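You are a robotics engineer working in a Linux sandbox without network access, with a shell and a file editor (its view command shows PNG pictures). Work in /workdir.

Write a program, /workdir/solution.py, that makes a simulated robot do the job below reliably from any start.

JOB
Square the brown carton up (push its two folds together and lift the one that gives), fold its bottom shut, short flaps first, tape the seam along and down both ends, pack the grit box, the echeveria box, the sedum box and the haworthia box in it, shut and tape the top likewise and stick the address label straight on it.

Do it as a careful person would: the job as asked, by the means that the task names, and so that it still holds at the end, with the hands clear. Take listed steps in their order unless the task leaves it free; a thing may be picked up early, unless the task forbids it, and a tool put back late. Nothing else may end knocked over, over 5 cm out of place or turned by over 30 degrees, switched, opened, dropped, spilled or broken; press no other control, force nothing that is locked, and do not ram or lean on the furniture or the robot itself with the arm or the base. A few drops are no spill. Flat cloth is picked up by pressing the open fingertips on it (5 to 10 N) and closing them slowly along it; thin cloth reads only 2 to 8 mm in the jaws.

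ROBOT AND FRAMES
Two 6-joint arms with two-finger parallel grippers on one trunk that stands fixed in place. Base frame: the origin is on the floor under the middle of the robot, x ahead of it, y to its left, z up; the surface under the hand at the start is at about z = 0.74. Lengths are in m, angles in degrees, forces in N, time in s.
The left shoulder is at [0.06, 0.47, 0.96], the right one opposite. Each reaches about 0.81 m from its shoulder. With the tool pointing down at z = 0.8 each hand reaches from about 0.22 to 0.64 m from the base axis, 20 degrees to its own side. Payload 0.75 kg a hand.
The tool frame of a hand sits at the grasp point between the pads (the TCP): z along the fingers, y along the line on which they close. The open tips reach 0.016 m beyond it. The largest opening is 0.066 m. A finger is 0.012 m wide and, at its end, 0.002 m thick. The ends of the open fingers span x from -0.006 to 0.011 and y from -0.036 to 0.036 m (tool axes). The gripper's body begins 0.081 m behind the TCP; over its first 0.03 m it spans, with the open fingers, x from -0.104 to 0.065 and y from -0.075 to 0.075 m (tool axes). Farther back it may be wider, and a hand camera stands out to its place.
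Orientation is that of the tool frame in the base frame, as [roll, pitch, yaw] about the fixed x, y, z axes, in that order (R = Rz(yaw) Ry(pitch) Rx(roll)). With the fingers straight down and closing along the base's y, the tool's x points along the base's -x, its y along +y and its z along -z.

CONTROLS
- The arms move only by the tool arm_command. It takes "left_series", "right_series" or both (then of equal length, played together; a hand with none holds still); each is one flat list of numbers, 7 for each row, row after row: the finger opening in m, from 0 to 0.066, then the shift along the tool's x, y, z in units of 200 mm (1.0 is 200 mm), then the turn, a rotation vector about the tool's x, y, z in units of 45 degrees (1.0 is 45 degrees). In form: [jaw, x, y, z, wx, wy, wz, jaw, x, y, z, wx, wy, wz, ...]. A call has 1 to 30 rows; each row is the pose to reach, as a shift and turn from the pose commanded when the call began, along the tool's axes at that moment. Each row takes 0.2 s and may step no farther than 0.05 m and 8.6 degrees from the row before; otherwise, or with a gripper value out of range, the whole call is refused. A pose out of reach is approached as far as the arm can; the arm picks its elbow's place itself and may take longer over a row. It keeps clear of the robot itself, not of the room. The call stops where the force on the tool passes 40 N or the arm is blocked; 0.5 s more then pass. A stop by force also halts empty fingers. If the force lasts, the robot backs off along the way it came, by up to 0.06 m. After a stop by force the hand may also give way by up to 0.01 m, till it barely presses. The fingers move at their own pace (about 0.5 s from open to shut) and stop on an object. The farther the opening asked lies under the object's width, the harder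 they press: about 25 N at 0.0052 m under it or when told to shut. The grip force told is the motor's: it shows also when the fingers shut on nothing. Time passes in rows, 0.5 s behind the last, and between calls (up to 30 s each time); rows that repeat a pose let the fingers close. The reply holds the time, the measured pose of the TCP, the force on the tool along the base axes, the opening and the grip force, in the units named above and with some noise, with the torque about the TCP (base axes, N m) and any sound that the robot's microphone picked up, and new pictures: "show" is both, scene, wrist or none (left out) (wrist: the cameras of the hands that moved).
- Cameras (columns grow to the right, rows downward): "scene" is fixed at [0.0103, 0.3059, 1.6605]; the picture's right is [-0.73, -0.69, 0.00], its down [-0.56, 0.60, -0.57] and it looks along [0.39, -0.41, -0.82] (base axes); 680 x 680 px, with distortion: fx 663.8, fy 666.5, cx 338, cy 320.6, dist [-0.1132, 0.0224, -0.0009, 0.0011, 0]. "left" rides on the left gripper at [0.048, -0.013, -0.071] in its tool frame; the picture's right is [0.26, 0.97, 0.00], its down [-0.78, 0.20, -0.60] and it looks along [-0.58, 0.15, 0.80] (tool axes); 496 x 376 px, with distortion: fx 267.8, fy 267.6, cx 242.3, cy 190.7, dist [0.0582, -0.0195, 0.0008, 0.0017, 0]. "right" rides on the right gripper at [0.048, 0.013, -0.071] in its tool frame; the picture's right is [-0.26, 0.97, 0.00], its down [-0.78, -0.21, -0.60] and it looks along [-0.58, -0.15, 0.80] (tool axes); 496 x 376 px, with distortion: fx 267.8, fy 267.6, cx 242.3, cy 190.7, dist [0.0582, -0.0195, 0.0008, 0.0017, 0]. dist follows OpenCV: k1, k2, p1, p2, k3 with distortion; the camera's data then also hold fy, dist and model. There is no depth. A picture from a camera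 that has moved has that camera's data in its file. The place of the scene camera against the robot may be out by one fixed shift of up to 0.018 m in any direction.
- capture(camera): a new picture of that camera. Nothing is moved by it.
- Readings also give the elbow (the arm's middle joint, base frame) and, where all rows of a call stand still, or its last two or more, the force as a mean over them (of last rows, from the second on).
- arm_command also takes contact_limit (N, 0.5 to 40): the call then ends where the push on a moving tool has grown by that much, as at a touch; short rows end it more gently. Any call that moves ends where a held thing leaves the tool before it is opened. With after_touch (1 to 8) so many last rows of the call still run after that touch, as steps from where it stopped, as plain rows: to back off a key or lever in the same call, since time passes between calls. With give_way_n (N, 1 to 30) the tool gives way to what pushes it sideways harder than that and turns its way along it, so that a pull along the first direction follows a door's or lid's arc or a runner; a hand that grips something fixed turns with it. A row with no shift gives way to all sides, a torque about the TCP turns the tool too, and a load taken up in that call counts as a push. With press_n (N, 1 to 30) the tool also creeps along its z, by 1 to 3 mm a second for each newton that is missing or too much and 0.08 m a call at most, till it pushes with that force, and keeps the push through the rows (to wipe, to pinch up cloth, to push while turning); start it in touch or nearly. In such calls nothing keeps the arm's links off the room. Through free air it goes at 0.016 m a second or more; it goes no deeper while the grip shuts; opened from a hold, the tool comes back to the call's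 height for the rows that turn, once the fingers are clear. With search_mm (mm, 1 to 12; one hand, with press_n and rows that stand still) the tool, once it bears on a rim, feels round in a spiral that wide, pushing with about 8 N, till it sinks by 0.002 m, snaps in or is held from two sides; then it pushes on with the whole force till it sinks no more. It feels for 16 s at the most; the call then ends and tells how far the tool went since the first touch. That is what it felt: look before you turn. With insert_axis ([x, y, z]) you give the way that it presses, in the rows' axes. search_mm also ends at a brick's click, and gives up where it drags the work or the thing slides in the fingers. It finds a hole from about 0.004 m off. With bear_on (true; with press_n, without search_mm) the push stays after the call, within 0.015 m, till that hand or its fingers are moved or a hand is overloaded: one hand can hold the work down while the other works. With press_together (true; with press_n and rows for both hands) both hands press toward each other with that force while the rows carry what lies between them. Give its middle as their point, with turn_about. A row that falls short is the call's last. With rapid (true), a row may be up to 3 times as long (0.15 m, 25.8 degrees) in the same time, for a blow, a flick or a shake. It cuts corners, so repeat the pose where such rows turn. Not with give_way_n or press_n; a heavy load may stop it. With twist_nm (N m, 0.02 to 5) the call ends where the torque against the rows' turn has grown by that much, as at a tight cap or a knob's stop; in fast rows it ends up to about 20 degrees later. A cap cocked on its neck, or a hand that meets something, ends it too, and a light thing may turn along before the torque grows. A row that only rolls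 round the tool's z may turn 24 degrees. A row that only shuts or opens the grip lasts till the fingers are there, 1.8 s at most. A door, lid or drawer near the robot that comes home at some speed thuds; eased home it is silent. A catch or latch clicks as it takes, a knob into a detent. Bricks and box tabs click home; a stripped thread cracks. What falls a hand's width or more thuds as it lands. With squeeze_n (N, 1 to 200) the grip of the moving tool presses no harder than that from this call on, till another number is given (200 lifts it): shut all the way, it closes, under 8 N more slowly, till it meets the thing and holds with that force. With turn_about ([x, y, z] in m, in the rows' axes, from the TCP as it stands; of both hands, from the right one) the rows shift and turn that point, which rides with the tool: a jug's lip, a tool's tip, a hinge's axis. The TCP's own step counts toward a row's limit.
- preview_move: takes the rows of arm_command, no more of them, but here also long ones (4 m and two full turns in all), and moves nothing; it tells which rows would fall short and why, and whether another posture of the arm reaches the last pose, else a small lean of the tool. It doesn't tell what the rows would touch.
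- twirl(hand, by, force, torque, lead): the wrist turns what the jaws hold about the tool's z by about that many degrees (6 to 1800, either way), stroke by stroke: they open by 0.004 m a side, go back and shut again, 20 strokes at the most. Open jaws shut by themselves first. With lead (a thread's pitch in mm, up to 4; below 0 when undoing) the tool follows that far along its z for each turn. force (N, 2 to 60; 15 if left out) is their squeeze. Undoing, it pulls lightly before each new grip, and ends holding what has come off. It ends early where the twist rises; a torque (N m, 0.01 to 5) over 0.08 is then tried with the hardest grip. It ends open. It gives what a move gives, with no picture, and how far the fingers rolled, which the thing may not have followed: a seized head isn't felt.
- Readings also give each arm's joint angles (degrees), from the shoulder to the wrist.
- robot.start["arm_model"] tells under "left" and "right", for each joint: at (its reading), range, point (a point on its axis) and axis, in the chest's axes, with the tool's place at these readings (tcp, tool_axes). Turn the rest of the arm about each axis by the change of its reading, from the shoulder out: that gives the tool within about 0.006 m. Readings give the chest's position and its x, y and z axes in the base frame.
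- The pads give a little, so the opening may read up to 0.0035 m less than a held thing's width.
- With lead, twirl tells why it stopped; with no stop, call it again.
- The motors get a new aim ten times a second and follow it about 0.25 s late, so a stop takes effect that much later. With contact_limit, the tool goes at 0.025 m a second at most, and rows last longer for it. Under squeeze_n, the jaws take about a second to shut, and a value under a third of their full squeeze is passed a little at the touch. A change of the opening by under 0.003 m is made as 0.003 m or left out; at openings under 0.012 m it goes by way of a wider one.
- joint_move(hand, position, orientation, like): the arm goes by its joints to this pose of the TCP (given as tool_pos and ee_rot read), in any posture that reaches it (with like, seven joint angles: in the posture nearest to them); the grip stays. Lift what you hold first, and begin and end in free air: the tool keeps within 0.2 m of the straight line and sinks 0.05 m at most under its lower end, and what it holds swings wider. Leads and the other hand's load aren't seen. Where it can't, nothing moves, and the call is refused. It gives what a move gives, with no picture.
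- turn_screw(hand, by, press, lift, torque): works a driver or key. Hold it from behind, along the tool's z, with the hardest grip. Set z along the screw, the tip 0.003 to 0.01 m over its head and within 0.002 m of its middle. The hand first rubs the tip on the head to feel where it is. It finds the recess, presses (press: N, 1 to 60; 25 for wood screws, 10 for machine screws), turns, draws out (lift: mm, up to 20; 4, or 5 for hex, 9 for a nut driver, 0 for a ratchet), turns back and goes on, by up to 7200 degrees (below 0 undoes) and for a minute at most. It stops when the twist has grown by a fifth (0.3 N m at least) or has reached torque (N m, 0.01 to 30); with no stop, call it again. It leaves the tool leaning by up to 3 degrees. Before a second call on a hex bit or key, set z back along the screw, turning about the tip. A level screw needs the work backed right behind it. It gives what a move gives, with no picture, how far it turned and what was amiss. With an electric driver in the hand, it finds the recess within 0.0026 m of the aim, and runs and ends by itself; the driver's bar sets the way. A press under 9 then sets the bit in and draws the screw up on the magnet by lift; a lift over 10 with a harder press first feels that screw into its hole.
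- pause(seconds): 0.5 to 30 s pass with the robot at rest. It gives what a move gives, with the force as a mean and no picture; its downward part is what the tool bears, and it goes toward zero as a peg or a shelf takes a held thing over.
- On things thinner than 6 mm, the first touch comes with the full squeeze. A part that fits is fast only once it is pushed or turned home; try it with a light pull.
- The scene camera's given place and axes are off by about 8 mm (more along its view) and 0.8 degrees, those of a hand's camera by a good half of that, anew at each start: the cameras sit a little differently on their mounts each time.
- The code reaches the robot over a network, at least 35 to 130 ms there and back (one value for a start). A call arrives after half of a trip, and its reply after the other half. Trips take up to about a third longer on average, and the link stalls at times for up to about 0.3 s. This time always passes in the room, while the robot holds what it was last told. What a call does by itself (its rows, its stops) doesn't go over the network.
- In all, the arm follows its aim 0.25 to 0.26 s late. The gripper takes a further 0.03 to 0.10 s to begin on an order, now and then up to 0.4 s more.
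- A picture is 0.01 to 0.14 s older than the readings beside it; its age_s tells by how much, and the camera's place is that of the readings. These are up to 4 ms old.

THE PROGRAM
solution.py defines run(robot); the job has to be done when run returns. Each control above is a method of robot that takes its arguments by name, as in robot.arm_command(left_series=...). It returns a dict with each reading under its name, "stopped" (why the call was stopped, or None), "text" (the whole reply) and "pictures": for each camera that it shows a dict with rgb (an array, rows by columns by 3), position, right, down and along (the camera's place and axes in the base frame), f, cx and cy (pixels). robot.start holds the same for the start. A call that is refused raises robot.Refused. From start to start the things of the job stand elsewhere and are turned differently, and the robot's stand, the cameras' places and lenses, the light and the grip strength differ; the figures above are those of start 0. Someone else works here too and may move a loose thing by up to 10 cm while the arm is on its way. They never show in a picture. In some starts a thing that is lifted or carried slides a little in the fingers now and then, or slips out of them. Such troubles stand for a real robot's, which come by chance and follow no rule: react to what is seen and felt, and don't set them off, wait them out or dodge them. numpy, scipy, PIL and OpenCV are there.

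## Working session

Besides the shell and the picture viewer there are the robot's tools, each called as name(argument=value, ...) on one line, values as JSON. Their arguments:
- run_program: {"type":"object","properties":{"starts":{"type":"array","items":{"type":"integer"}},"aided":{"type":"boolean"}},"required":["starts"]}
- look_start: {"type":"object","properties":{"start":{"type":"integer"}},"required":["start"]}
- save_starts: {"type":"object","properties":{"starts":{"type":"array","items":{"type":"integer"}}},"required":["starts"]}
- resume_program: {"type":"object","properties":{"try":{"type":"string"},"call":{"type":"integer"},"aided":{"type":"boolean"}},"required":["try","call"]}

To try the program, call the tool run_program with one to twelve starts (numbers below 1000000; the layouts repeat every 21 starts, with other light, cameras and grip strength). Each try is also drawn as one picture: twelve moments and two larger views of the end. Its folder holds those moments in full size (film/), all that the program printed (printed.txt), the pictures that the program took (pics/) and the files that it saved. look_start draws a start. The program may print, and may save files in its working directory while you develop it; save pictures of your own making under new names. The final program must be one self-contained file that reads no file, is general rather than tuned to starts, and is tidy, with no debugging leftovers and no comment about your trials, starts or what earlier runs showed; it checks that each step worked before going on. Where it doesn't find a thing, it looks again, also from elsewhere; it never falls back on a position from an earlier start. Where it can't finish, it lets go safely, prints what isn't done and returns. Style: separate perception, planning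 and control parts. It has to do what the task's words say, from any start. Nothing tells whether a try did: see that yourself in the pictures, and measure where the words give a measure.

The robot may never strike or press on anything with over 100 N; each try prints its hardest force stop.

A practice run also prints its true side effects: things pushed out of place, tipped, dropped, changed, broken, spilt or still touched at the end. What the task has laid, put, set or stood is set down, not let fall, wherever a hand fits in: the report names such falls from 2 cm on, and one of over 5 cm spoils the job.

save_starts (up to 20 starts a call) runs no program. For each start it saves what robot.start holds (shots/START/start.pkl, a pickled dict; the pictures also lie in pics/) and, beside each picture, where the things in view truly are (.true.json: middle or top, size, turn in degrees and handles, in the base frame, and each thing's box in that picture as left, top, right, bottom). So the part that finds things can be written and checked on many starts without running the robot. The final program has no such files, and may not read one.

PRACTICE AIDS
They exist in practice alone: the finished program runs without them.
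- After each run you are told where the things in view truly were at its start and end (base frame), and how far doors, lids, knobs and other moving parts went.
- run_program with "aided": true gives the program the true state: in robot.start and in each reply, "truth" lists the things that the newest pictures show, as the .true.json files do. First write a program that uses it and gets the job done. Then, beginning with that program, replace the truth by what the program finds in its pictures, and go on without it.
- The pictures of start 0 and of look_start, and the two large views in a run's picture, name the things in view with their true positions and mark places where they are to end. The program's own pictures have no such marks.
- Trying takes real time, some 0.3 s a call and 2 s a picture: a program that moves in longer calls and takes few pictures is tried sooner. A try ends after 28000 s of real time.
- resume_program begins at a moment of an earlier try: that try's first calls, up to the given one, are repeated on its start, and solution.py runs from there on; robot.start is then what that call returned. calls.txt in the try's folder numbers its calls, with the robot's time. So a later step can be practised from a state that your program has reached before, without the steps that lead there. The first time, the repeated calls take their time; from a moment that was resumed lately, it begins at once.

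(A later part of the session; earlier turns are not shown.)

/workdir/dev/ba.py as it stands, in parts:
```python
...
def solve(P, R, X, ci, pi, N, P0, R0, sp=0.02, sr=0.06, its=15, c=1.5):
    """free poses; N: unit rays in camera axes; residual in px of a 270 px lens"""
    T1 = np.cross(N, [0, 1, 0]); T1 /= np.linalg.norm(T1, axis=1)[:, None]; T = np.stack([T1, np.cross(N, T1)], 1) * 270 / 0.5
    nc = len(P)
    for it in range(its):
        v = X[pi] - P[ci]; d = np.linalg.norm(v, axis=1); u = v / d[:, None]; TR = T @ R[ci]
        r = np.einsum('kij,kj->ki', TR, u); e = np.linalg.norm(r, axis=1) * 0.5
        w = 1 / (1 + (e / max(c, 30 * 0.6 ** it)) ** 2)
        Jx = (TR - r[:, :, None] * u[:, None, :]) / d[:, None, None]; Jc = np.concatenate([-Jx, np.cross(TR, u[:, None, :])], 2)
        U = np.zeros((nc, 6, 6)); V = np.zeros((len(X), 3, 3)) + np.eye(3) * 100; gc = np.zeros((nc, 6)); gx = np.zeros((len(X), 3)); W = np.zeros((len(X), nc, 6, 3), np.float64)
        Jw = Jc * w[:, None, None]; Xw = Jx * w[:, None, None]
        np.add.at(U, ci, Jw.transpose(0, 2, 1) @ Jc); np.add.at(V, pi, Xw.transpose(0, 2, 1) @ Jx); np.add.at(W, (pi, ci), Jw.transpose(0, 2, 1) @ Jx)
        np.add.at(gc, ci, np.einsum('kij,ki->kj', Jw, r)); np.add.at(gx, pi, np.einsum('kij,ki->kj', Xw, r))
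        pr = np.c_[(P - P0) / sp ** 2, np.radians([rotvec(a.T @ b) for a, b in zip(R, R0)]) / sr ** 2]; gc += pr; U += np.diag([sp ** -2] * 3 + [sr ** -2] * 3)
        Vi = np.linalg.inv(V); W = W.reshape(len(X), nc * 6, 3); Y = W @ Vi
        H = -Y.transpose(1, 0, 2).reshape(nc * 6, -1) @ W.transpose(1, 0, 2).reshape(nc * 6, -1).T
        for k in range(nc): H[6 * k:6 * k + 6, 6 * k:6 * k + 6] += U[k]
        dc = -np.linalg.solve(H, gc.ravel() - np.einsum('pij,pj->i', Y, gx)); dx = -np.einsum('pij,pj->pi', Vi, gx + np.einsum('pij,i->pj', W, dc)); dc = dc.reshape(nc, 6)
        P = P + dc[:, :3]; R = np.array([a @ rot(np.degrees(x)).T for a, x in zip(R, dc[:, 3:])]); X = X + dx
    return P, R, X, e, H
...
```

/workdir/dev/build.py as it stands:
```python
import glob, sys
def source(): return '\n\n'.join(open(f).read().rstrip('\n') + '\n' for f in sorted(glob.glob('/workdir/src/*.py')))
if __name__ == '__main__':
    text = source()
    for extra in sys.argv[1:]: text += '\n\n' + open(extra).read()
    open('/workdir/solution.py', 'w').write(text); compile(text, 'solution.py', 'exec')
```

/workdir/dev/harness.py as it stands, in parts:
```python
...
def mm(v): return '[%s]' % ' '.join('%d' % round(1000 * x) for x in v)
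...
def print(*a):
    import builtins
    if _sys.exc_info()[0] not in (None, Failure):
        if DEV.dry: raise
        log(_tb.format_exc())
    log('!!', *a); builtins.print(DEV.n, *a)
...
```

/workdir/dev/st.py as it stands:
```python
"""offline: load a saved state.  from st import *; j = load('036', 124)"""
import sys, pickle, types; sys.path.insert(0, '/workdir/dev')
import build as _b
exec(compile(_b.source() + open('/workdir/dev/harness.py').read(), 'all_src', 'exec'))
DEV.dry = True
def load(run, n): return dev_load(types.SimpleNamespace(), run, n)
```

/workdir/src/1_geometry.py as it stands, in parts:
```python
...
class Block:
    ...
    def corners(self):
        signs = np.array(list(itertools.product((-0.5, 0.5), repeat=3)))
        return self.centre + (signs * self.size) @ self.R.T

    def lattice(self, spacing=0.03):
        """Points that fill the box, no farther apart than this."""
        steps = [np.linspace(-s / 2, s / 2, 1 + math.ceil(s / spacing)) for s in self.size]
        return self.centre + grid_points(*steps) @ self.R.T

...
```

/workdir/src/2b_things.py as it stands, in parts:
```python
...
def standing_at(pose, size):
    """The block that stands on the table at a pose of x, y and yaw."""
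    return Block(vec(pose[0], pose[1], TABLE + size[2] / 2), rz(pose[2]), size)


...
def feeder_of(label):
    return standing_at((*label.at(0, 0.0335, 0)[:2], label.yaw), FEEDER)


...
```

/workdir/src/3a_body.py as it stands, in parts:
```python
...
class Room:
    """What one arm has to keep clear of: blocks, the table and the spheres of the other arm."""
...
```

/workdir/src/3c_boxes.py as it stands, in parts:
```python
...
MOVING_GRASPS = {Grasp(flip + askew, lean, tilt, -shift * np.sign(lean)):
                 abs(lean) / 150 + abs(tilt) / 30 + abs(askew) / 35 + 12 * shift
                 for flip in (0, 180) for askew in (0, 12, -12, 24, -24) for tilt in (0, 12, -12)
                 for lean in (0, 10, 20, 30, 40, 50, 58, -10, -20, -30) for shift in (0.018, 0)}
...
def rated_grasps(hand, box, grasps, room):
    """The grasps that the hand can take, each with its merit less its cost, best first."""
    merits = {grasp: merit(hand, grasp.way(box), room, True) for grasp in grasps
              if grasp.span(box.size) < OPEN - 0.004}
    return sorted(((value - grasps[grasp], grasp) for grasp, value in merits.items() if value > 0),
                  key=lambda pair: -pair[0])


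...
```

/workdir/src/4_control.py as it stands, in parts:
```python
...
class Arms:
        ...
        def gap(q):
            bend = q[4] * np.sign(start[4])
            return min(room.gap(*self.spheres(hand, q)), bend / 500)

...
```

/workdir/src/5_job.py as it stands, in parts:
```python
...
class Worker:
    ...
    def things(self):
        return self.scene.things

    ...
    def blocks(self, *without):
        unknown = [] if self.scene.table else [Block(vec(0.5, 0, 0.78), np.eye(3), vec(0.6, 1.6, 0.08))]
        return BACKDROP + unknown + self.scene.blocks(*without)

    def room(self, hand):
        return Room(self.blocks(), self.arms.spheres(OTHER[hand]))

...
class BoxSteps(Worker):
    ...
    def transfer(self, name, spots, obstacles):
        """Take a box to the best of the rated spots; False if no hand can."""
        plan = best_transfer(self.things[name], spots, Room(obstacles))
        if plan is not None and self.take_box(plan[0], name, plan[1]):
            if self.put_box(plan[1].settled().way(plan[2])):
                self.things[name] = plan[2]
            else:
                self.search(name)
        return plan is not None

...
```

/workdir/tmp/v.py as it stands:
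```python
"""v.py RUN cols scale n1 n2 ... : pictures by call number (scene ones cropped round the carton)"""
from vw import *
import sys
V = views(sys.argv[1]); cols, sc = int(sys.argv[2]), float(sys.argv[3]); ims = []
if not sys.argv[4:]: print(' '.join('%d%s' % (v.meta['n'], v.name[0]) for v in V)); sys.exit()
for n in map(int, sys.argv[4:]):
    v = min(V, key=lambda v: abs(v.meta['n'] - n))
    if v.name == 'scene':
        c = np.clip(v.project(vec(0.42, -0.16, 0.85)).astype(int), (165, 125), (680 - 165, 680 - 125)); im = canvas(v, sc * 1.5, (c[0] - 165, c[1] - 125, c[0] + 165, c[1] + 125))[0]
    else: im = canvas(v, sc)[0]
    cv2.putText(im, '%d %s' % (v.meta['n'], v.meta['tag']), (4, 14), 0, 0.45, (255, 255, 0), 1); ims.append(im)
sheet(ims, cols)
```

View /workdir/tmp/m.png

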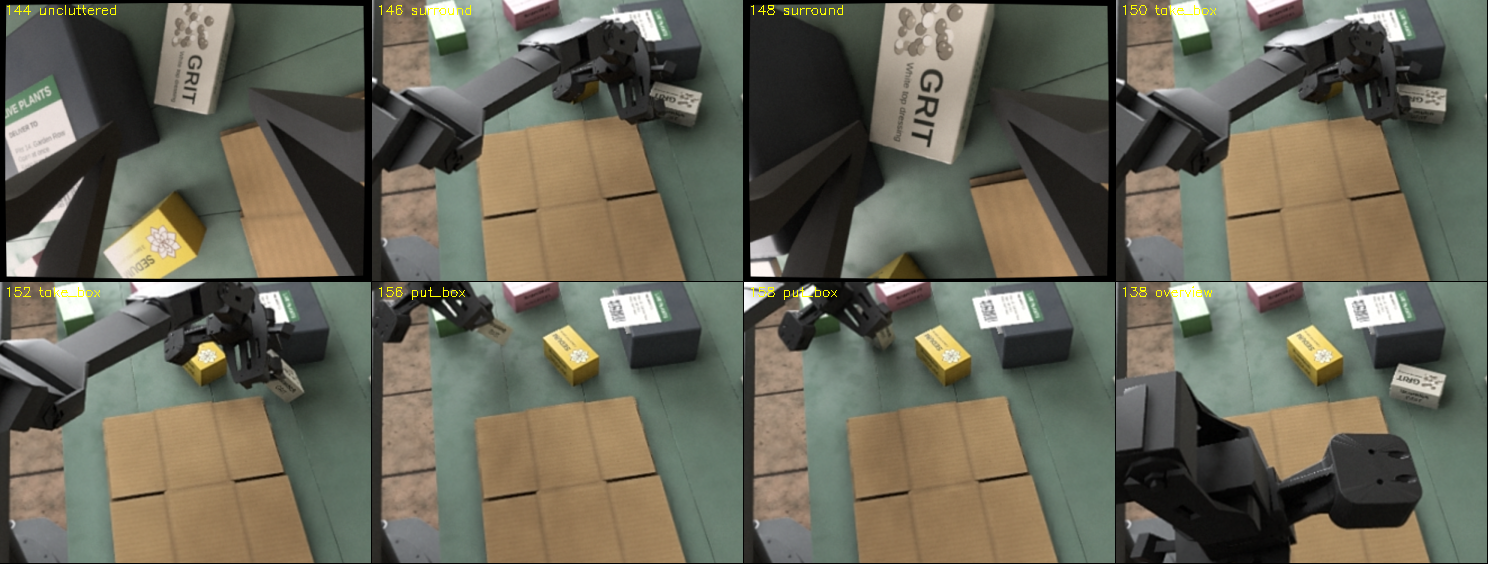

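```bash
cd /workdir; for f in runs/07[1-7]*/log.txt; do awk -v f=$(basename $(dirname $f)) '/best_transfer (left|right)/{g=$0; n=0} g!="" && /MOVED .* box/{n++; if(n==2){print f, g, "|", $3,$4, $5,$6,$7,$8, "tilt", $(NF-4); g=""}}' $f; done | sed 's/np.float64//; s/best_transfer//; s/  */ /g' | cut -c1-190
```

```text
072_start0 136 left Grasp(turn=0, lean=0, tilt=0, offset=(-0.0)) to [350 170] 180.0 0.2s | echeveria box [0.401, 0.085, 0.832] -27.0 tilt 0
072_start3 137 left Grasp(turn=180, lean=0, tilt=0, offset=(-0.0)) to [470 170] 180.0 0.1s | haworthia box [0.49, 0.144, 0.833] -26.0 tilt 0
072_start8 137 left Grasp(turn=180, lean=0, tilt=0, offset=(-0.0)) to [440 290] 135.0 0.2s | echeveria box [0.349, 0.088, 0.833] -49.0 tilt 0
072_start8 170 left Grasp(turn=0, lean=-10, tilt=0, offset=np.int64(0)) to [350 350] 60.0 0.2s | haworthia box [0.48, 0.097, 0.832] -104.0 tilt 0
073_start0 136 left Grasp(turn=0, lean=0, tilt=0, offset=(-0.0)) to [350 170] 180.0 0.2s | echeveria box [0.4, 0.086, 0.833] -27.0 tilt 1
073_start0 588 left Grasp(turn=0, lean=0, tilt=0, offset=(-0.0)) to [330 50] 30.0 0.6s | grit box [0.445, 0.253, 0.829] 59.0 tilt 0
073_start0 637 left Grasp(turn=0, lean=0, tilt=0, offset=(-0.0)) to [330 50] -150.0 0.3s | echeveria box [0.353, 0.171, 0.834] 0.0 tilt 0
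073_start0 690 left Grasp(turn=0, lean=0, tilt=0, offset=(-0.0)) to [330 50] 30.0 0.3s | sedum box [0.33, 0.282, 0.833] 104.0 tilt 0
073_start0 745 left Grasp(turn=180, lean=30, tilt=0, offset=np.int64(0)) to [330 50] 30.0 0.2s | haworthia box [0.528, 0.139, 0.824] -84.0 tilt 0
073_start19 137 left Grasp(turn=180, lean=0, tilt=0, offset=(-0.0)) to [350 320] 135.0 0.7s | sedum box [0.354, 0.066, 0.834] -28.0 tilt 1
073_start19 158 left Grasp(turn=0, lean=0, tilt=-12, offset=(-0.0)) to [470 320] 15.0 0.1s | haworthia box [0.49, 0.062, 0.826] 24.0 tilt 3
073_start2 138 left Grasp(turn=180, lean=0, tilt=0, offset=(-0.0)) to [410 170] 180.0 0.5s | echeveria box [0.447, 0.158, 0.832] 149.0 tilt 1
073_start2 182 left Grasp(turn=0, lean=0, tilt=-12, offset=(-0.0)) to [500 380] 15.0 0.1s | haworthia box [0.561, 0.154, 0.828] -144.0 tilt 8
073_start20 136 left Grasp(turn=0, lean=0, tilt=0, offset=(-0.0)) to [350 110] 165.0 0.6s | echeveria box [0.348, 0.097, 0.835] -79.0 tilt 1
073_start20 156 left Grasp(turn=0, lean=-20, tilt=0, offset=np.int64(0)) to [470 170] 165.0 0.3s | grit box [0.513, 0.092, 0.822] -17.0 tilt 0
073_start20 174 left Grasp(turn=180, lean=0, tilt=0, offset=(-0.0)) to [440 320] 150.0 0.2s | echeveria box [0.35, 0.116, 0.835] -15.0 tilt 1
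073_start5 138 left Grasp(turn=180, lean=0, tilt=0, offset=(-0.0)) to [350 320] 165.0 0.3s | echeveria box [0.353, 0.06, 0.833] -23.0 tilt 1
073_start5 202 left Grasp(turn=180, lean=0, tilt=12, offset=(-0.0)) to [470 320] 60.0 0.2s | haworthia box [0.521, 0.089, 0.829] 101.0 tilt 1
073_start6 137 left Grasp(turn=0, lean=30, tilt=0, offset=np.int64(0)) to [350 260] 0.0 0.8s | haworthia box [0.479, 0.052, 0.824] 179.0 tilt 2
074_start2 246 left Grasp(turn=180, lean=0, tilt=0, offset=(-0.0)) to [410 440] -165.0 0.3s | echeveria box [0.409, 0.168, 0.833] 180.0 tilt 0
075_start1 137 left Grasp(turn=0, lean=0, tilt=0, offset=(-0.0)) to [350 170] 0.0 1.3s | echeveria box [0.357, 0.188, 0.766] 2.0 tilt 0
075_start1 712 left Grasp(turn=0, lean=-10, tilt=0, offset=np.int64(0)) to [350 50] -165.0 0.3s | grit box [0.564, 0.21, 0.825] -10.0 tilt 3
075_start1 781 left Grasp(turn=0, lean=0, tilt=0, offset=(-0.0)) to [350 70] 45.0 0.3s | echeveria box [0.353, 0.222, 0.834] 5.0 tilt 0
075_start1 834 left Grasp(turn=0, lean=0, tilt=0, offset=(-0.0)) to [350 70] -135.0 0.2s | sedum box [0.443, 0.261, 0.835] -9.0 tilt 2
075_start1 889 left Grasp(turn=0, lean=10, tilt=0, offset=np.int64(0)) to [350 70] 45.0 0.2s | haworthia box [0.503, 0.123, 0.828] -6.0 tilt 8
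075_start19 137 left Grasp(turn=180, lean=0, tilt=0, offset=(-0.0)) to [350 320] 135.0 0.2s | sedum box [0.355, 0.066, 0.833] -28.0 tilt 1
075_start19 158 left Grasp(turn=180, lean=0, tilt=12, offset=(-0.0)) to [470 320] 15.0 0.1s | haworthia box [0.489, 0.063, 0.825] 24.0 tilt 3
075_start19 547 left Grasp(turn=180, lean=0, tilt=0, offset=(-0.0)) to [330 50] 30.0 0.4s | grit box [0.417, 0.211, 0.828] -52.0 tilt 1
075_start19 601 left Grasp(turn=180, lean=10, tilt=0, offset=np.int64(0)) to [330 50] -150.0 0.2s | echeveria box [0.538, 0.205, 0.831] -17.0 tilt 3
075_start19 656 left Grasp(turn=0, lean=-10, tilt=0, offset=np.int64(0)) to [330 30] 180.0 0.2s | sedum box [0.348, 0.321, 0.836] -45.0 tilt 14
075_start19 708 left Grasp(turn=180, lean=0, tilt=0, offset=(-0.0)) to [330 50] 30.0 0.3s | haworthia box [0.474, 0.32, 0.835] 15.0 tilt 0
075_start2 138 left Grasp(turn=180, lean=0, tilt=0, offset=(-0.0)) to [470 200] -165.0 0.4s | echeveria box [0.448, 0.159, 0.833] 149.0 tilt 1
075_start2 181 left Grasp(turn=0, lean=0, tilt=0, offset=(-0.0)) to [470 380] -165.0 0.2s | echeveria box [0.468, 0.193, 0.834] -165.0 tilt 0
075_start2 551 left Grasp(turn=0, lean=0, tilt=0, offset=(-0.0)) to [390 90] 30.0 0.4s | grit box [0.571, 0.276, 0.826] -1.0 tilt 0
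075_start2 602 left Grasp(turn=0, lean=0, tilt=0, offset=(-0.0)) to [390 90] -150.0 0.3s | echeveria box [0.47, 0.371, 0.832] -166.0 tilt 0
075_start2 656 left Grasp(turn=0, lean=0, tilt=0, offset=(-0.0)) to [390 90] 30.0 0.3s | sedum box [0.43, 0.272, 0.834] 9.0 tilt 1
075_start2 708 left Grasp(turn=0, lean=0, tilt=-12, offset=(-0.0)) to [390 70] 15.0 0.1s | haworthia box [0.56, 0.153, 0.824] -144.0 tilt 6
075_start20 136 left Grasp(turn=0, lean=0, tilt=0, offset=(-0.0)) to [470 290] 75.0 0.2s | echeveria box [0.348, 0.097, 0.834] -79.0 tilt 0
075_start20 178 left Grasp(turn=0, lean=-20, tilt=0, offset=np.int64(0)) to [470 170] 180.0 0.2s | grit box [0.513, 0.092, 0.821] -17.0 tilt 1
075_start20 574 left Grasp(turn=0, lean=0, tilt=0, offset=(-0.0)) to [330 50] -150.0 0.4s | grit box [0.461, 0.176, 0.828] 1.0 tilt 0
075_start20 623 left Grasp(turn=180, lean=0, tilt=0, offset=(-0.0)) to [330 50] 30.0 0.3s | echeveria box [0.465, 0.296, 0.835] -105.0 tilt 0
075_start20 675 left Grasp(turn=180, lean=0, tilt=0, offset=(-0.0)) to [330 50] 30.0 0.2s | sedum box [0.542, 0.259, 0.836] -112.0 tilt 8
075_start20 748 left Grasp(turn=180, lean=0, tilt=0, offset=(-0.0)) to [330 50] 30.0 0.4s | haworthia box [0.335, 0.181, 0.835] 69.0 tilt 0
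075_start4 136 left Grasp(turn=180, lean=0, tilt=0, offset=(-0.0)) to [380 320] 150.0 0.7s | echeveria box [0.394, 0.077, 0.83] -23.0 tilt 0
075_start5 138 left Grasp(turn=180, lean=0, tilt=0, offset=(-0.0)) to [350 320] 165.0 0.7s | echeveria box [0.352, 0.061, 0.831] -24.0 tilt 0
075_start5 181 left Grasp(turn=180, lean=0, tilt=12, offset=(-0.0)) to [470 320] 60.0 0.1s | haworthia box [0.521, 0.088, 0.83] 101.0 tilt 1
075_start5 521 left Grasp(turn=180, lean=0, tilt=0, offset=(-0.0)) to [330 50] 30.0 0.5s | grit box [0.526, 0.253, 0.826] 47.0 tilt 8
075_start5 571 left Grasp(turn=180, lean=0, tilt=0, offset=(-0.0)) to [330 50] -150.0 0.2s | echeveria box [0.352, 0.323, 0.836] -16.0 tilt 0
075_start5 624 left Grasp(turn=0, lean=0, tilt=0, offset=(-0.0)) to [330 50] 30.0 0.3s | sedum box [0.395, 0.206, 0.834] 85.0 tilt 0
075_start5 674 left Grasp(turn=0, lean=0, tilt=0, offset=(-0.0)) to [330 50] 30.0 0.3s | haworthia box [0.473, 0.326, 0.832] 60.0 tilt 0
075_start6 137 left Grasp(turn=0, lean=30, tilt=0, offset=np.int64(0)) to [350 260] 0.0 0.3s | haworthia box [0.478, 0.052, 0.824] 179.0 tilt 2
075_start6 181 left Grasp(turn=0, lean=0, tilt=0, offset=(-0.0)) to [380 170] 180.0 0.2s | echeveria box [0.368, 0.157, 0.832] -20.0 tilt 0
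075_start6 519 left Grasp(turn=0, lean=-20, tilt=0, offset=np.int64(0)) to [330 50] 30.0 0.3s | grit box [0.58, 0.207, 0.82] -86.0 tilt 1
075_start6 586 left Grasp(turn=0, lean=0, tilt=0, offset=(-0.0)) to [330 50] 30.0 0.3s | echeveria box [0.373, 0.169, 0.833] 1.0 tilt 1
075_start6 638 left Grasp(turn=0, lean=0, tilt=0, offset=(-0.0)) to [330 50] 30.0 0.2s | sedum box [0.469, 0.265, 0.835] 117.0 tilt 0
075_start6 694 left Grasp(turn=0, lean=0, tilt=0, offset=(-0.0)) to [330 50] 30.0 0.2s | haworthia box [0.344, 0.258, 0.836] -180.0 tilt 1
075_start7 137 left Grasp(turn=180, lean=0, tilt=0, offset=(-0.0)) to [350 200] 165.0 0.7s | sedum box [0.387, 0.094, 0.835] -69.0 tilt 1
075_start7 180 left Grasp(turn=0, lean=-10, tilt=-12, offset=np.int64(0)) to [500 140] 90.0 0.1s | echeveria box [0.524, 0.052, 0.827] -109.0 tilt 5
075_start7 514 left Grasp(turn=0, lean=0, tilt=0, offset=(-0.0)) to [350 70] 45.0 0.6s | grit box [0.355, 0.29, 0.831] -163.0 tilt 0
075_start7 564 left Grasp(turn=0, lean=0, tilt=0, offset=(-0.0)) to [350 70] 45.0 0.2s | echeveria box [0.492, 0.13, 0.833] -91.0 tilt 4
075_start7 644 left Grasp(turn=180, lean=0, tilt=0, offset=(-0.0)) to [350 70] -135.0 0.3s | sedum box [0.37, 0.266, 0.833] -16.0 tilt 1
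075_start7 695 left Grasp(turn=0, lean=0, tilt=0, offset=(-0.0)) to [350 70] 45.0 0.3s | haworthia box [0.463, 0.235, 0.832] 22.0 tilt 0
076_start1 137 left Grasp(turn=0, lean=0, tilt=0, offset=(-0.0)) to [350 170] 0.0 0.2s | echeveria box [0.363, 0.138, 0.833] 8.0 tilt 2
076_start1 157 left Grasp(turn=0, lean=0, tilt=0, offset=(-0.0)) to [350 350] 0.0 0.2s | echeveria box [0.354, 0.171, 0.836] 0.0 tilt 0
076_start1 518 left Grasp(turn=0, lean=-10, tilt=0, offset=np.int64(0)) to [350 70] -135.0 0.3s | grit box [0.563, 0.212, 0.818] -10.0 tilt 4
076_start1 569 left Grasp(turn=0, lean=0, tilt=0, offset=(-0.0)) to [350 70] 45.0 0.3s | echeveria box [0.354, 0.348, 0.837] -1.0 tilt 0
076_start1 622 left Grasp(turn=180, lean=0, tilt=0, offset=(-0.0)) to [350 70] -135.0 0.3s | sedum box [0.444, 0.258, 0.834] -8.0 tilt 1
076_start1 677 left Grasp(turn=0, lean=10, tilt=0, offset=np.int64(0)) to [350 70] 45.0 0.4s | haworthia box [0.501, 0.124, 0.827] -6.0 tilt 8
076_start10 137 left Grasp(turn=0, lean=0, tilt=0, offset=(-0.0)) to [350 230] 60.0 1.1s | echeveria box [0.382, 0.097, 0.831] -169.0 tilt 0
076_start10 180 left Grasp(turn=0, lean=0, tilt=-12, offset=(-0.0)) to [410 350] 45.0 0.2s | haworthia box [0.514, 0.14, 0.832] 48.0 tilt 3
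076_start10 517 left Grasp(turn=0, lean=0, tilt=0, offset=(-0.0)) to [330 50] 30.0 0.3s | grit box [0.578, 0.244, 0.825] -111.0 tilt 4
076_start10 568 left Grasp(turn=0, lean=0, tilt=0, offset=(-0.0)) to [330 50] 30.0 0.5s | echeveria box [0.349, 0.234, 0.834] -119.0 tilt 0
076_start10 621 left Grasp(turn=0, lean=0, tilt=0, offset=(-0.0)) to [330 50] 30.0 0.3s | sedum box [0.443, 0.252, 0.832] 83.0 tilt 2
076_start11 136 left Grasp(turn=0, lean=0, tilt=0, offset=(-0.0)) to [470 320] 90.0 2.6s | grit box [0.461, 0.163, 0.822] 92.0 tilt 7
076_start11 157 left Grasp(turn=180, lean=0, tilt=0, offset=(-0.0)) to [320 170] 90.0 0.2s | echeveria box [0.351, 0.087, 0.832] -63.0 tilt 0
076_start11 176 left Grasp(turn=180, lean=-20, tilt=0, offset=np.int64(0)) to [350 380] 30.0 0.3s | haworthia box [0.466, 0.034, 0.826] 179.0 tilt 2
076_start11 513 left Grasp(turn=0, lean=0, tilt=0, offset=(-0.0)) to [290 50] 45.0 0.7s | grit box [0.469, 0.32, 0.829] 89.0 tilt 0
076_start11 562 left Grasp(turn=0, lean=0, tilt=0, offset=(-0.0)) to [290 30] 45.0 1.0s | echeveria box [0.315, 0.163, 0.836] -90.0 tilt 1
076_start11 615 left Grasp(turn=0, lean=0, tilt=0, offset=(-0.0)) to [290 10] 150.0 0.4s | sedum box [0.385, 0.266, 0.835] -78.0 tilt 8
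076_start12 137 left Grasp(turn=180, lean=0, tilt=0, offset=(-0.0)) to [350 260] 150.0 0.5s | echeveria box [0.391, 0.044, 0.833] 121.0 tilt 0
076_start12 158 right Grasp(turn=0, lean=50, tilt=0, offset=(-0.018)) to [560 50] 30.0 0.2s | haworthia box [0.499, -0.003, 0.816] 23.0 tilt 0
076_start12 181 left Grasp(turn=168, lean=-30, tilt=12, offset=np.int64(0)) to [530 320] -30.0 0.1s | haworthia box [0.526, 0.048, 0.823] 27.0 tilt 8
076_start12 603 left Grasp(turn=180, lean=-20, tilt=0, offset=(0.018)) to [350 70] -150.0 0.4s | grit box [0.38, 0.144, 0.825] -27.0 tilt 1
076_start12 671 left Grasp(turn=180, lean=0, tilt=0, offset=(-0.0)) to [350 70] -150.0 0.3s | echeveria box [0.346, 0.261, 0.834] 151.0 tilt 0
076_start12 1335 left Grasp(turn=0, lean=-30, tilt=-12, offset=np.int64(0)) to [350 70] 30.0 0.2s | echeveria box [0.512, 0.049, 0.828] -89.0 tilt 0
076_start12 1373 left Grasp(turn=0, lean=-20, tilt=-12, offset=np.int64(0)) to [350 70] 30.0 0.1s | echeveria box [0.555, 0.063, 0.826] -93.0 tilt 8
076_start12 1427 left Grasp(turn=180, lean=0, tilt=0, offset=(-0.0)) to [350 70] -150.0 0.2s | sedum box [0.48, 0.24, 0.834] -19.0 tilt 0
076_start12 1482 left Grasp(turn=180, lean=-20, tilt=0, offset=np.int64(0)) to [350 50] 15.0 0.2s | haworthia box [0.514, 0.33, 0.83] -32.0 tilt 28
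076_start4 136 left Grasp(turn=180, lean=0, tilt=0, offset=(-0.0)) to [380 320] 150.0 0.6s | echeveria box [0.393, 0.077, 0.83] -23.0 tilt 0
076_start4 180 left Grasp(turn=0, lean=-10, tilt=0, offset=np.int64(0)) to [500 380] 75.0 0.2s | sedum box [0.496, 0.065, 0.831] 88.0 tilt 7
076_start4 517 left Grasp(turn=180, lean=0, tilt=0, offset=(-0.0)) to [390 70] 15.0 0.5s | grit box [0.434, 0.212, 0.826] -75.0 tilt 8
076_start4 582 left Grasp(turn=180, lean=0, tilt=0, offset=(-0.0)) to [390 90] -150.0 0.3s | echeveria box [0.386, 0.32, 0.834] -29.0 tilt 0
076_start4 636 left Grasp(turn=0, lean=0, tilt=0, offset=(-0.0)) to [390 90] 30.0 0.4s | sedum box [0.503, 0.382, 0.834] 75.0 tilt 0
076_start4 709 left Grasp(turn=0, lean=0, tilt=0, offset=(-0.0)) to [390 90] 30.0 0.3s | haworthia box [0.547, 0.278, 0.829] 41.0 tilt 8
076_start7 137 left Grasp(turn=180, lean=0, tilt=0, offset=(-0.0)) to [350 200] 165.0 0.2s | sedum box [0.385, 0.097, 0.833] -68.0 tilt 1
076_start7 180 left Grasp(turn=0, lean=-10, tilt=-12, offset=np.int64(0)) to [500 140] 90.0 0.2s | echeveria box [0.525, 0.054, 0.826] -110.0 tilt 5
076_start7 513 left Grasp(turn=0, lean=0, tilt=0, offset=(-0.0)) to [350 70] 45.0 0.5s | grit box [0.357, 0.291, 0.831] -163.0 tilt 0
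076_start7 563 left Grasp(turn=0, lean=0, tilt=0, offset=(-0.0)) to [350 70] 45.0 0.3s | echeveria box [0.492, 0.133, 0.834] -92.0 tilt 4
076_start7 618 left Grasp(turn=0, lean=0, tilt=0, offset=(-0.0)) to [350 70] -135.0 0.2s | sedum box [0.344, 0.192, 0.834] -17.0 tilt 0
076_start7 669 left Grasp(turn=0, lean=0, tilt=0, offset=(-0.0)) to [350 70] 45.0 0.4s | haworthia box [0.464, 0.235, 0.831] 21.0 tilt 0
076_start8 137 left Grasp(turn=180, lean=0, tilt=0, offset=(-0.0)) to [440 290] 135.0 1.0s | echeveria box [0.348, 0.089, 0.832] -48.0 tilt 0
076_start8 170 left Grasp(turn=0, lean=-10, tilt=0, offset=np.int64(0)) to [350 350] 60.0 0.2s | haworthia box [0.479, 0.097, 0.829] -104.0 tilt 0
076_start8 584 left Grasp(turn=0, lean=-10, tilt=0, offset=np.int64(0)) to [330 50] 30.0 0.4s | grit box [0.547, 0.226, 0.826] 84.0 tilt 1
076_start8 633 left Grasp(turn=180, lean=0, tilt=0, offset=(-0.0)) to [330 50] -150.0 0.3s | echeveria box [0.44, 0.289, 0.834] -44.0 tilt 4
076_start8 710 left Grasp(turn=0, lean=10, tilt=0, offset=np.int64(0)) to [330 50] 30.0 0.7s | echeveria box [0.385, 0.12, 0.834] 30.0 tilt 1
076_start8 762 left Grasp(turn=0, lean=0, tilt=0, offset=(-0.0)) to [330 50] 30.0 0.3s | sedum box [0.379, 0.2, 0.834] -173.0 tilt 0
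076_start8 812 left Grasp(turn=0, lean=0, tilt=0, offset=(-0.0)) to [330 50] 30.0 0.4s | haworthia box [0.351, 0.35, 0.837] -120.0 tilt 1
076_start9 136 left Grasp(turn=0, lean=0, tilt=0, offset=(-0.0)) to [320 200] 90.0 0.3s | echeveria box [0.416, 0.084, 0.835] 106.0 tilt 0
076_start9 157 left Grasp(turn=0, lean=0, tilt=-12, offset=(-0.0)) to [500 350] 30.0 0.1s | haworthia box [0.509, 0.111, 0.831] 40.0 tilt 3
076_start9 570 left Grasp(turn=180, lean=-10, tilt=0, offset=np.int64(0)) to [330 50] 30.0 0.3s | grit box [0.608, 0.258, 0.822] -175.0 tilt 3
076_start9 623 left Grasp(turn=180, lean=0, tilt=0, offset=(-0.0)) to [330 50] 30.0 0.4s | echeveria box [0.32, 0.203, 0.834] 90.0 tilt 0
076_start9 676 left Grasp(turn=180, lean=0, tilt=0, offset=(-0.0)) to [330 50] 30.0 0.3s | sedum box [0.445, 0.261, 0.835] 156.0 tilt 4
076_start9 732 left Grasp(turn=180, lean=0, tilt=0, offset=(-0.0)) to [330 50] 30.0 0.3s | haworthia box [0.501, 0.352, 0.832] 30.0 tilt 0
077_start13 138 right Grasp(turn=24, lean=-30, tilt=-12, offset=(0.018)) to [380 110] -165.0 0.5s | grit box [0.576, -0.05, 0.789] -175.0 tilt 49
077_start14 137 left Grasp(turn=0, lean=0, tilt=0, offset=(-0.0)) to [470 260] -15.0 1.2s | echeveria box [0.423, 0.075, 0.834] 1.0 tilt 0
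077_start14 555 left Grasp(turn=0, lean=0, tilt=0, offset=(-0.0)) to [330 50] -150.0 0.4s | grit box [0.444, 0.189, 0.827] 165.0 tilt 0
077_start14 620 left Grasp(turn=0, lean=0, tilt=0, offset=(-0.0)) to [330 50] 30.0 0.2s | echeveria box [0.469, 0.265, 0.833] -13.0 tilt 0
077_start14 676 left Grasp(turn=0, lean=0, tilt=0, offset=(-0.0)) to [330 50] 30.0 0.3s | sedum box [0.336, 0.215, 0.835] 69.0 tilt 0
077_start14 732 left Grasp(turn=180, lean=20, tilt=0, offset=np.int64(0)) to [330 30] 180.0 0.2s | haworthia box [0.55, 0.156, 0.828] -34.0 tilt 5
077_start15 137 left Grasp(turn=0, lean=-10, tilt=0, offset=np.int64(0)) to [380 230] 180.0 0.8s | haworthia box [0.501, 0.074, 0.828] 163.0 tilt 1
077_start15 182 left Grasp(turn=180, lean=0, tilt=0, offset=(-0.0)) to [380 140] 180.0 1.2s | grit box [0.39, 0.137, 0.828] 179.0 tilt 1
077_start16 138 left Grasp(turn=0, lean=0, tilt=0, offset=(-0.0)) to [350 230] 165.0 0.2s | echeveria box [0.4, 0.087, 0.835] -20.0 tilt 1
077_start16 207 left Grasp(turn=0, lean=0, tilt=-12, offset=(-0.0)) to [500 350] 60.0 0.1s | haworthia box [0.534, 0.084, 0.829] 66.0 tilt 7
077_start16 602 left Grasp(turn=180, lean=0, tilt=0, offset=(-0.0)) to [330 50] 30.0 0.7s | grit box [0.463, 0.215, 0.829] 92.0 tilt 8
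077_start16 656 left Grasp(turn=0, lean=0, tilt=0, offset=(-0.0)) to [330 50] -150.0 0.4s | echeveria box [0.353, 0.23, 0.836] -16.0 tilt 0
077_start16 713 left Grasp(turn=0, lean=10, tilt=0, offset=np.int64(0)) to [330 50] 30.0 0.6s | sedum box [0.576, 0.228, 0.838] 44.0 tilt 5
077_start16 770 left Grasp(turn=180, lean=0, tilt=0, offset=(-0.0)) to [330 50] 30.0 0.3s | haworthia box [0.503, 0.35, 0.834] 59.0 tilt 1
077_start17 137 left Grasp(turn=0, lean=0, tilt=0, offset=(-0.0)) to [380 350] 45.0 2.0s | echeveria box [0.409, 0.106, 0.833] 63.0 tilt 0
077_start17 498 left Grasp(turn=0, lean=0, tilt=0, offset=(-0.0)) to [370 70] 30.0 0.3s | grit box [0.534, 0.161, 0.828] -110.0 tilt 4
077_start17 553 left Grasp(turn=0, lean=0, tilt=0, offset=(-0.0)) to [370 70] 30.0 0.3s | echeveria box [0.382, 0.355, 0.835] 46.0 tilt 0
077_start17 610 left Grasp(turn=0, lean=0, tilt=0, offset=(-0.0)) to [370 70] 30.0 0.3s | sedum box [0.42, 0.24, 0.832] 99.0 tilt 1
077_start17 665 left Grasp(turn=180, lean=0, tilt=0, offset=(-0.0)) to [370 70] -150.0 0.2s | haworthia box [0.533, 0.271, 0.833] -25.0 tilt 0
077_start22 137 left Grasp(turn=0, lean=0, tilt=0, offset=(-0.0)) to [350 170] 0.0 1.1s | echeveria box [0.364, 0.138, 0.835] 7.0 tilt 0
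077_start22 159 left Grasp(turn=0, lean=0, tilt=0, offset=(-0.0)) to [350 350] 0.0 0.2s | echeveria box [0.354, 0.169, 0.834] -1.0 tilt 0
077_start22 202 left Grasp(turn=0, lean=10, tilt=0, offset=np.int64(0)) to [500 350] 0.0 0.2s | haworthia box [0.504, 0.123, 0.828] -6.0 tilt 1
077_start22 573 left Grasp(turn=0, lean=-10, tilt=0, offset=np.int64(0)) to [350 70] -135.0 0.6s | grit box [0.565, 0.211, 0.825] -11.0 tilt 4
077_start22 628 left Grasp(turn=0, lean=0, tilt=0, offset=(-0.0)) to [350 70] 45.0 0.5s | echeveria box [0.355, 0.348, 0.836] -1.0 tilt 1
077_start22 685 left Grasp(turn=0, lean=0, tilt=0, offset=(-0.0)) to [350 70] -135.0 0.2s | sedum box [0.445, 0.261, 0.835] -9.0 tilt 0
077_start22 740 left Grasp(turn=0, lean=0, tilt=0, offset=(-0.0)) to [350 70] 45.0 0.2s | haworthia box [0.503, 0.346, 0.835] 0.0 tilt 0
077_start3 137 left Grasp(turn=0, lean=0, tilt=0, offset=(-0.0)) to [290 170] -15.0 0.9s | echeveria box [0.356, 0.161, 0.833] -179.0 tilt 0
077_start3 158 left Grasp(turn=0, lean=0, tilt=0, offset=(-0.0)) to [290 200] -75.0 0.4s | echeveria box [0.296, 0.168, 0.835] 164.0 tilt 1
077_start3 515 left Grasp(turn=0, lean=0, tilt=0, offset=(-0.0)) to [290 10] 90.0 0.5s | grit box [0.427, 0.36, 0.829] 18.0 tilt 1
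077_start3 686 left Grasp(turn=0, lean=0, tilt=0, offset=(-0.0)) to [290 30] 150.0 0.4s | echeveria box [0.296, 0.196, 0.836] 105.0 tilt 1
077_start3 744 left Grasp(turn=0, lean=0, tilt=0, offset=(-0.0)) to [290 30] 15.0 0.4s | sedum box [0.387, 0.262, 0.835] -179.0 tilt 0
077_start3 798 left Grasp(turn=180, lean=0, tilt=0, offset=(-0.0)) to [290 50] 180.0 0.3s | haworthia box [0.491, 0.143, 0.833] -26.0 tilt 4
077_start31 137 left Grasp(turn=0, lean=0, tilt=0, offset=(-0.0)) to [350 230] 60.0 0.8s | echeveria box [0.382, 0.096, 0.834] -169.0 tilt 0
077_start31 182 left Grasp(turn=0, lean=0, tilt=-12, offset=(-0.0)) to [410 350] 30.0 0.4s | haworthia box [0.515, 0.142, 0.83] 48.0 tilt 4
```

```bash
cd /workdir; grep -v "^  " runs/077_start15/log.txt | grep -n "see \|best_\|!!\|==\|MOVED .* box" | awk -F: '{ $1=""; print }' | sed -n 1,75p | cut -c1-170
```

```text
 0 == 0 find the things t=0
 137    see flat find survey 26 [474 -227] -89.4 sure 2.14 
 137    see gun find survey 26 [516 -551] 10.5 sure 1.64 err [-3 5] 0
 137    see label find survey 26 [619 75] -89.6 sure 1.75 err [-9 5] 0
 137    see haworthia find survey 26 [504 76] 163.5 sure 1.94 err [-9 5] 0
 137    see sedum find survey 26 [505 212] 31.9 sure 1.98 err [-10 4] 1
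 137    see echeveria find survey 26 [620 177] -6.0 sure 1.44 err [-11 5] 1
 137    see grit find survey 26 [381 127] 133.1 sure 1.87 err [-9 4] 0
 137 == 1 square the carton up t=143
 137    best_transfer left Grasp(turn=0, lean=-10, tilt=0, offset=np.int64(0)) to [380 230] 180.0 0.8s
 142    see haworthia refit shows_at 1 [505 75] 163.5 sure 1.63 err [-8 4] 0
 146    see haworthia refit shows_at 1 [506 75] 163.5 sure 1.54 err [-7 4] 0
 149    MOVED haworthia box [0.513, 0.069, 0.76] 163.0 -> [0.501, 0.074, 0.828] 163.0 tilt 1 since 148 hand 0.09
 151    MOVED haworthia box [0.501, 0.074, 0.828] 163.0 -> [0.454, 0.142, 0.837] 171.0 tilt 1 since 150 hand 0.09
 152    MOVED haworthia box [0.454, 0.142, 0.837] 171.0 -> [0.378, 0.225, 0.832] 179.0 tilt 0 since 151 hand 0.12
 155    MOVED haworthia box [0.377, 0.226, 0.832] 179.0 -> [0.385, 0.227, 0.76] 179.0 tilt 0 since 154 hand 0.06
 168    see flat refit shows_at 3 [476 -228] -87.2 sure 2.17 
 182    see flat find search 3 [447 -256] -86.2 sure 2.12 
 182    best_transfer left Grasp(turn=180, lean=0, tilt=0, offset=np.float64(-0.0)) to [380 140] 180.0 1.2s
 186    see grit refit shows_at 1 [381 127] 133.1 sure 1.77 err [-9 4] 0
 190    see grit refit shows_at 1 [381 127] 133.1 sure 1.67 err [-9 4] 0
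 193    MOVED grit box [0.391, 0.123, 0.756] 133.0 -> [0.389, 0.126, 0.827] 133.0 tilt 0 since 192 hand 0.09
 198    MOVED grit box [0.39, 0.137, 0.828] 179.0 -> [0.392, 0.136, 0.756] 179.0 tilt 1 since 197 hand 0.06
 212    see flat refit shows_at 3 [457 -256] -87.8 sure 2.06 
 237    see flat find search 3 [447 -245] -86.2 sure 2.12 
 247    see flat refit shows_at 3 [455 -245] -87.2 sure 2.07 
 280    see label refit update 3 [617 76] -89.3 sure 1.43 err [-11 6] 1
 280    see haworthia refit update 3 [376 227] 179.6 sure 1.05 err [-9 0] 1
 280    see haworthia find update 3 [378 177] -0.8 sure 1.48 err [-7 -50] 0
 280    see echeveria refit update 3 [621 174] -6.8 sure 0.96 err [-10 2] 0
 280    see echeveria find update 3 [594 146] 65.6 sure 0.91 err [-37 -26] 73
 280 == 2 stand it bottom up t=343
 314    see label refit update 3 [618 76] -88.9 sure 1.43 err [-10 6] 1
 314    see echeveria refit update 3 [622 175] -4.5 sure 0.84 err [-9 3] 2
 314    see echeveria find update 3 [640 158] 91.5 sure 0.76 err [9 -14] -82
 314 == 3 fold the short bottom flaps t=381
 343    see label refit update 3 [618 76] -88.9 sure 1.42 err [-10 6] 1
 343    see echeveria refit update 3 [622 175] -4.5 sure 0.84 err [-9 3] 2
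 343    see echeveria find update 3 [640 159] 91.5 sure 0.77 err [9 -13] -82
 343 == 4 shut and tape the bottom t=425
 400    see gun refit shows_at 1 [516 -551] 10.5 sure 1.88 err [-3 5] 0
 468    see label refit update 3 [617 76] -89.6 sure 1.44 err [-11 6] 0
 468    see haworthia refit update 3 [378 177] 0.0 sure 1.48 err [-7 -50] 1
 468    see sedum refit update 3 [506 209] 31.1 sure 1.31 err [-9 1] 0
 468    see echeveria refit update 3 [621 173] -7.5 sure 0.91 err [-10 1] -0
 468    see echeveria find update 3 [622 174] 172.5 sure 0.92 err [-9 2] -0
 473 == 5 turn the carton over t=610
 513    see label refit update 3 [617 76] -88.5 sure 1.46 err [-11 6] 1
 513    see sedum refit update 3 [506 209] 31.1 sure 1.34 err [-9 1] 0
 513    see echeveria refit update 3 [621 173] -9.0 sure 0.90 err [-10 1] -2
 513    see echeveria find update 3 [621 175] 172.5 sure 0.92 err [-10 3] -0
 513 == 6 spread the top flaps t=658
 551    see label refit update 3 [618 75] -89.3 sure 1.48 err [-10 5] 1
 551    see sedum refit update 3 [506 209] 31.1 sure 1.31 err [-9 1] 0
 551    see echeveria refit update 3 [621 173] -8.2 sure 0.92 err [-10 1] -1
 551    see echeveria find update 3 [621 174] -7.5 sure 0.93 err [-10 2] -0
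 551 == 7 pack the grit box t=704
 551    best_transfer None 0.5s
 551    best_transfer None 0.6s
 551 !! Could not pack the grit box  no hand can take the grit box.
 564    see label refit update 3 [617 75] -88.5 sure 1.48 err [-11 5] 1
 564    see sedum refit update 3 [506 209] 31.1 sure 1.35 err [-9 1] 0
 564    see echeveria refit update 3 [621 174] -6.8 sure 0.94 err [-10 2] 0
 564    see echeveria find update 3 [623 174] 175.5 sure 0.93 err [-8 2] 2
 564    best_transfer None 1.1s
 564    best_transfer None 1.1s
 564 !! Could not pack the grit box  no hand can take the grit box.
 577    see label refit update 3 [617 75] -88.5 sure 1.48 err [-11 5] 1
 577    see sedum refit update 3 [506 209] 30.8 sure 1.35 err [-9 1] -0
 577    see echeveria refit update 3 [621 173] -10.1 sure 0.93 err [-10 1] -3
 577    see echeveria find update 3 [620 173] 171.8 sure 0.93 err [-11 1] -1
 577    best_transfer None 0.8s
 577    best_transfer None 0.5s
 577 !! Could not pack the grit box  no hand can take the grit box.
 590    see label refit update 3 [617 75] -88.9 sure 1.48 err [-11 5] 1
```

```bash
cd /workdir; cat > tmp/a.py <<'E'
from st import *
j=load('077_start13/',138); box=j.things['grit']; room=Room(j.blocks('grit'))
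print({k:mm(b.centre) for k,b in j.things.items()}, feeder_of(j.things['label']).corners()[::2,:2].round(3).tolist(), j.things['flat'].corners()[::2,:2].round(3).tolist())
for dx,dy in ((0,0),(-.01,-.01),(0,-.02),(-.015,-.025)):
  for yaw in (150,160,170,180,195,210):
    b=standing_at((box.centre[0]+dx,box.centre[1]+dy,yaw),box.size)
    g=rated_grasps('right',b,MOVING_GRASPS,room)
    c=[x for x in g if not x[1].offset]
    f=lambda g: '%.2f (%d %d %d %.0f)'%(g[0][0],g[0][1].turn,g[0][1].lean,g[0][1].tilt,1000*g[0][1].offset) if g else '-'
    print(dx,dy,yaw,'gap %.0f'%(1000*room.gap(b.lattice(.01),0,table=False)),len(g),f(g),'| centred',f(c))
E
./py tmp/a.py
```

```text
138 {'flat': '[431 -236 744]', 'gun': '[466 -560 769]', 'label': '[581 65 815]', 'haworthia': '[431 208 760]', 'sedum': '[472 36 760]', 'echeveria': '[282 181 760]', 'grit': '[617 -52 756]'} [[0.556, 0.126], [0.674, 0.123], [0.554, 0.006], [0.672, 0.003]] [[0.309, -0.05], [0.555, -0.052], [0.307, -0.42], [0.553, -0.422]]
138 0 0 150 gap 18 4 -1.43 (24 -30 -12 18) | centred -
138 0 0 160 gap 19 9 -1.10 (204 50 0 -18) | centred -1.14 (204 40 12 0)
138 0 0 170 gap 21 21 -0.65 (204 40 0 -18) | centred -0.67 (204 50 0 0)
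138 0 0 180 gap 25 31 -0.37 (192 40 0 -18) | centred -0.39 (192 50 0 0)
138 0 0 195 gap 23 54 0.06 (180 40 0 -18) | centred 0.05 (180 50 0 0)
138 0 0 210 gap 18 73 0.17 (180 40 0 0) | centred 0.17 (180 40 0 0)
138 -0.01 -0.01 150 gap 9 9 -1.02 (24 -30 -12 18) | centred -1.14 (204 40 12 0)
138 -0.01 -0.01 160 gap 9 24 -0.69 (204 40 0 -18) | centred -0.73 (204 50 0 0)
138 -0.01 -0.01 170 gap 11 41 -0.44 (192 40 0 -18) | centred -0.46 (180 40 12 0)
138 -0.01 -0.01 180 gap 15 56 -0.19 (192 40 0 0) | centred -0.19 (192 40 0 0)
138 -0.01 -0.01 195 gap 10 84 0.24 (180 40 0 0) | centred 0.24 (180 40 0 0)
138 -0.01 -0.01 210 gap 9 107 0.28 (180 40 0 0) | centred 0.28 (180 40 0 0)
138 0 -0.02 150 gap 19 10 -1.04 (24 -30 -12 18) | centred -1.14 (204 40 12 0)
138 0 -0.02 160 gap 19 25 -0.69 (204 40 0 -18) | centred -0.73 (204 50 0 0)
138 0 -0.02 170 gap 22 40 -0.43 (192 50 0 -18) | centred -0.47 (180 40 12 0)
138 0 -0.02 180 gap 25 57 -0.16 (180 50 0 -18) | centred -0.21 (192 40 0 0)
138 0 -0.02 195 gap 20 85 0.22 (180 40 0 0) | centred 0.22 (180 40 0 0)
138 0 -0.02 210 gap 19 103 0.28 (180 40 0 0) | centred 0.28 (180 40 0 0)
138 -0.015 -0.025 150 gap 4 27 -0.76 (12 -30 -12 18) | centred -0.77 (24 -30 -12 0)
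138 -0.015 -0.025 160 gap 4 44 -0.47 (204 40 0 0) | centred -0.47 (204 40 0 0)
138 -0.015 -0.025 170 gap 7 63 -0.18 (0 -30 -12 0) | centred -0.18 (0 -30 -12 0)
138 -0.015 -0.025 180 gap 10 81 0.09 (180 50 0 0) | centred 0.09 (180 50 0 0)
138 -0.015 -0.025 195 gap 5 111 0.39 (0 -30 0 18) | centred 0.28 (180 40 0 0)
138 -0.015 -0.025 210 gap 4 131 0.40 (180 30 0 0) | centred 0.40 (180 30 0 0)
```

```bash
cd /workdir; ./lg 077_start14 820 1010 | grep -v "see \| label " | cut -c1-150; ./py tmp/v.py 077_start14 4 0.75 $(grep -B3 -m1 "cannot be found" runs/077_start14/log.txt | head -0) 852 857 858 864 | head -3
```

```text
823 carton [402 -160] -44.6 skew -2 flaps [-0 -29 -2 -43.] sure 1.09 | [403 -154 790] -44 b-42 f-23 l0 lw=92 r0
832 short L e[0 1 2] F[-2 5 0] w0 R e[-1 2 -2] F[9 2 -1] w0 | [403 -154 790] -44 b-42 f-23 l0 lw=92 r0
834 short L e[-2 0 -4] F[6 -10 5] w0 R e[1 -1 -1] F[-3 2 6] w0 | [403 -154 790] -44 b-42 f-23 l127 lw=92 r127
837 short L e[3 0 -2] F[4 -6 0] w0 R e[-1 0 2] F[-7 -3 -2] w0 | [403 -154 790] -44 b-42 f-23 l76 lw=92 r76
849 carton [403 -161] -44.3 skew -2 flaps [75 -29 75 -44.] sure 0.95 | [403 -154 790] -44 b-42 f-23 l76 lw=92 r76
857 carton [406 -160] -45.9 skew 1 flaps [75 -23 75 -46.] sure 0.78 | [403 -154 790] -44 b-42 f-23 l76 lw=92 r76
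865 carton [402 -160] -44.6 skew -2 flaps [75 -34 75 -44.] sure 0.93 | [403 -154 790] -44 b-42 f-23 l76 lw=92 r76
865 !! Could not fold the short top flaps: the carton cannot be found.
880 carton [404 -161] -45.0 skew 0 flaps [75 -28 75 -44.] sure 0.95 | [403 -154 790] -44 b-42 f-23 l76 lw=92 r76
888 carton [406 -161] -46.1 skew 2 flaps [75 -25 75 -45.] sure 0.96 | [403 -154 790] -44 b-42 f-23 l76 lw=92 r76
896 carton [402 -161] -44.8 skew -2 flaps [75 -34 75 -43.] sure 0.94 | [403 -154 790] -44 b-42 f-23 l76 lw=92 r76
896 !! Could not fold the short top flaps: the carton cannot be found.
911 carton [402 -160] -44.6 skew -2 flaps [75 -28 75 -44.] sure 1.11 | [403 -154 790] -44 b-42 f-23 l76 lw=92 r76
922 carton [403 -158] -44.6 skew -2 flaps [75 -28 75 -44.] sure 1.01 | [403 -154 790] -44 b-42 f-23 l76 lw=92 r76
924 short L e[0 1 2] F[-2 6 0] w0 R e[-1 1 -2] F[9 2 -1] w0 | [403 -154 790] -44 b-42 f-23 l76 lw=92 r76
926 short L e[2 2 -5] F[8 -10 2] w0 R e[-1 -2 -1] F[-6 1 5] w0 | [403 -154 790] -44 b-42 f-23 l127 lw=92 r127
929 short L e[1 1 -1] F[3 -8 -1] w0 R e[0 -1 1] F[-8 -2 0] w0 | [403 -154 790] -44 b-42 f-23 l76 lw=92 r77
941 carton [403 -160] -44.4 skew -1 flaps [75 -28 75 -44.] sure 0.92 | [403 -154 790] -44 b-42 f-23 l76 lw=92 r77
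949 carton [407 -160] -46.1 skew 2 flaps [75 -24 75 -46.] sure 0.73 | [403 -154 790] -44 b-42 f-23 l76 lw=92 r77
957 carton [402 -160] -44.8 skew -2 flaps [75 -30 75 -44.] sure 1.01 | [403 -154 790] -44 b-42 f-23 l76 lw=92 r77
957 == 13 shut and tape the top t=1227
969 carton [403 -160] -45.2 skew -2 flaps [75 -30 75 -44.] sure 1.00 | [403 -154 790] -44 b-42 f-23 l76 lw=92 r77
980 carton [404 -161] -44.4 skew -0 flaps [75 -29 75 -44.] sure 0.93 | [403 -154 790] -44 b-42 f-23 l76 lw=92 r77
988 carton [405 -160] -45.0 skew -1 flaps [75 -24 75 -46.] sure 0.92 | [403 -154 790] -44 b-42 f-23 l76 lw=92 r77
996 carton [402 -160] -44.8 skew -2 flaps [75 -32 75 -45.] sure 0.99 | [403 -154 790] -44 b-42 f-23 l76 lw=92 r77
996 !! Could not shut and tape the top: the carton cannot be found.
```

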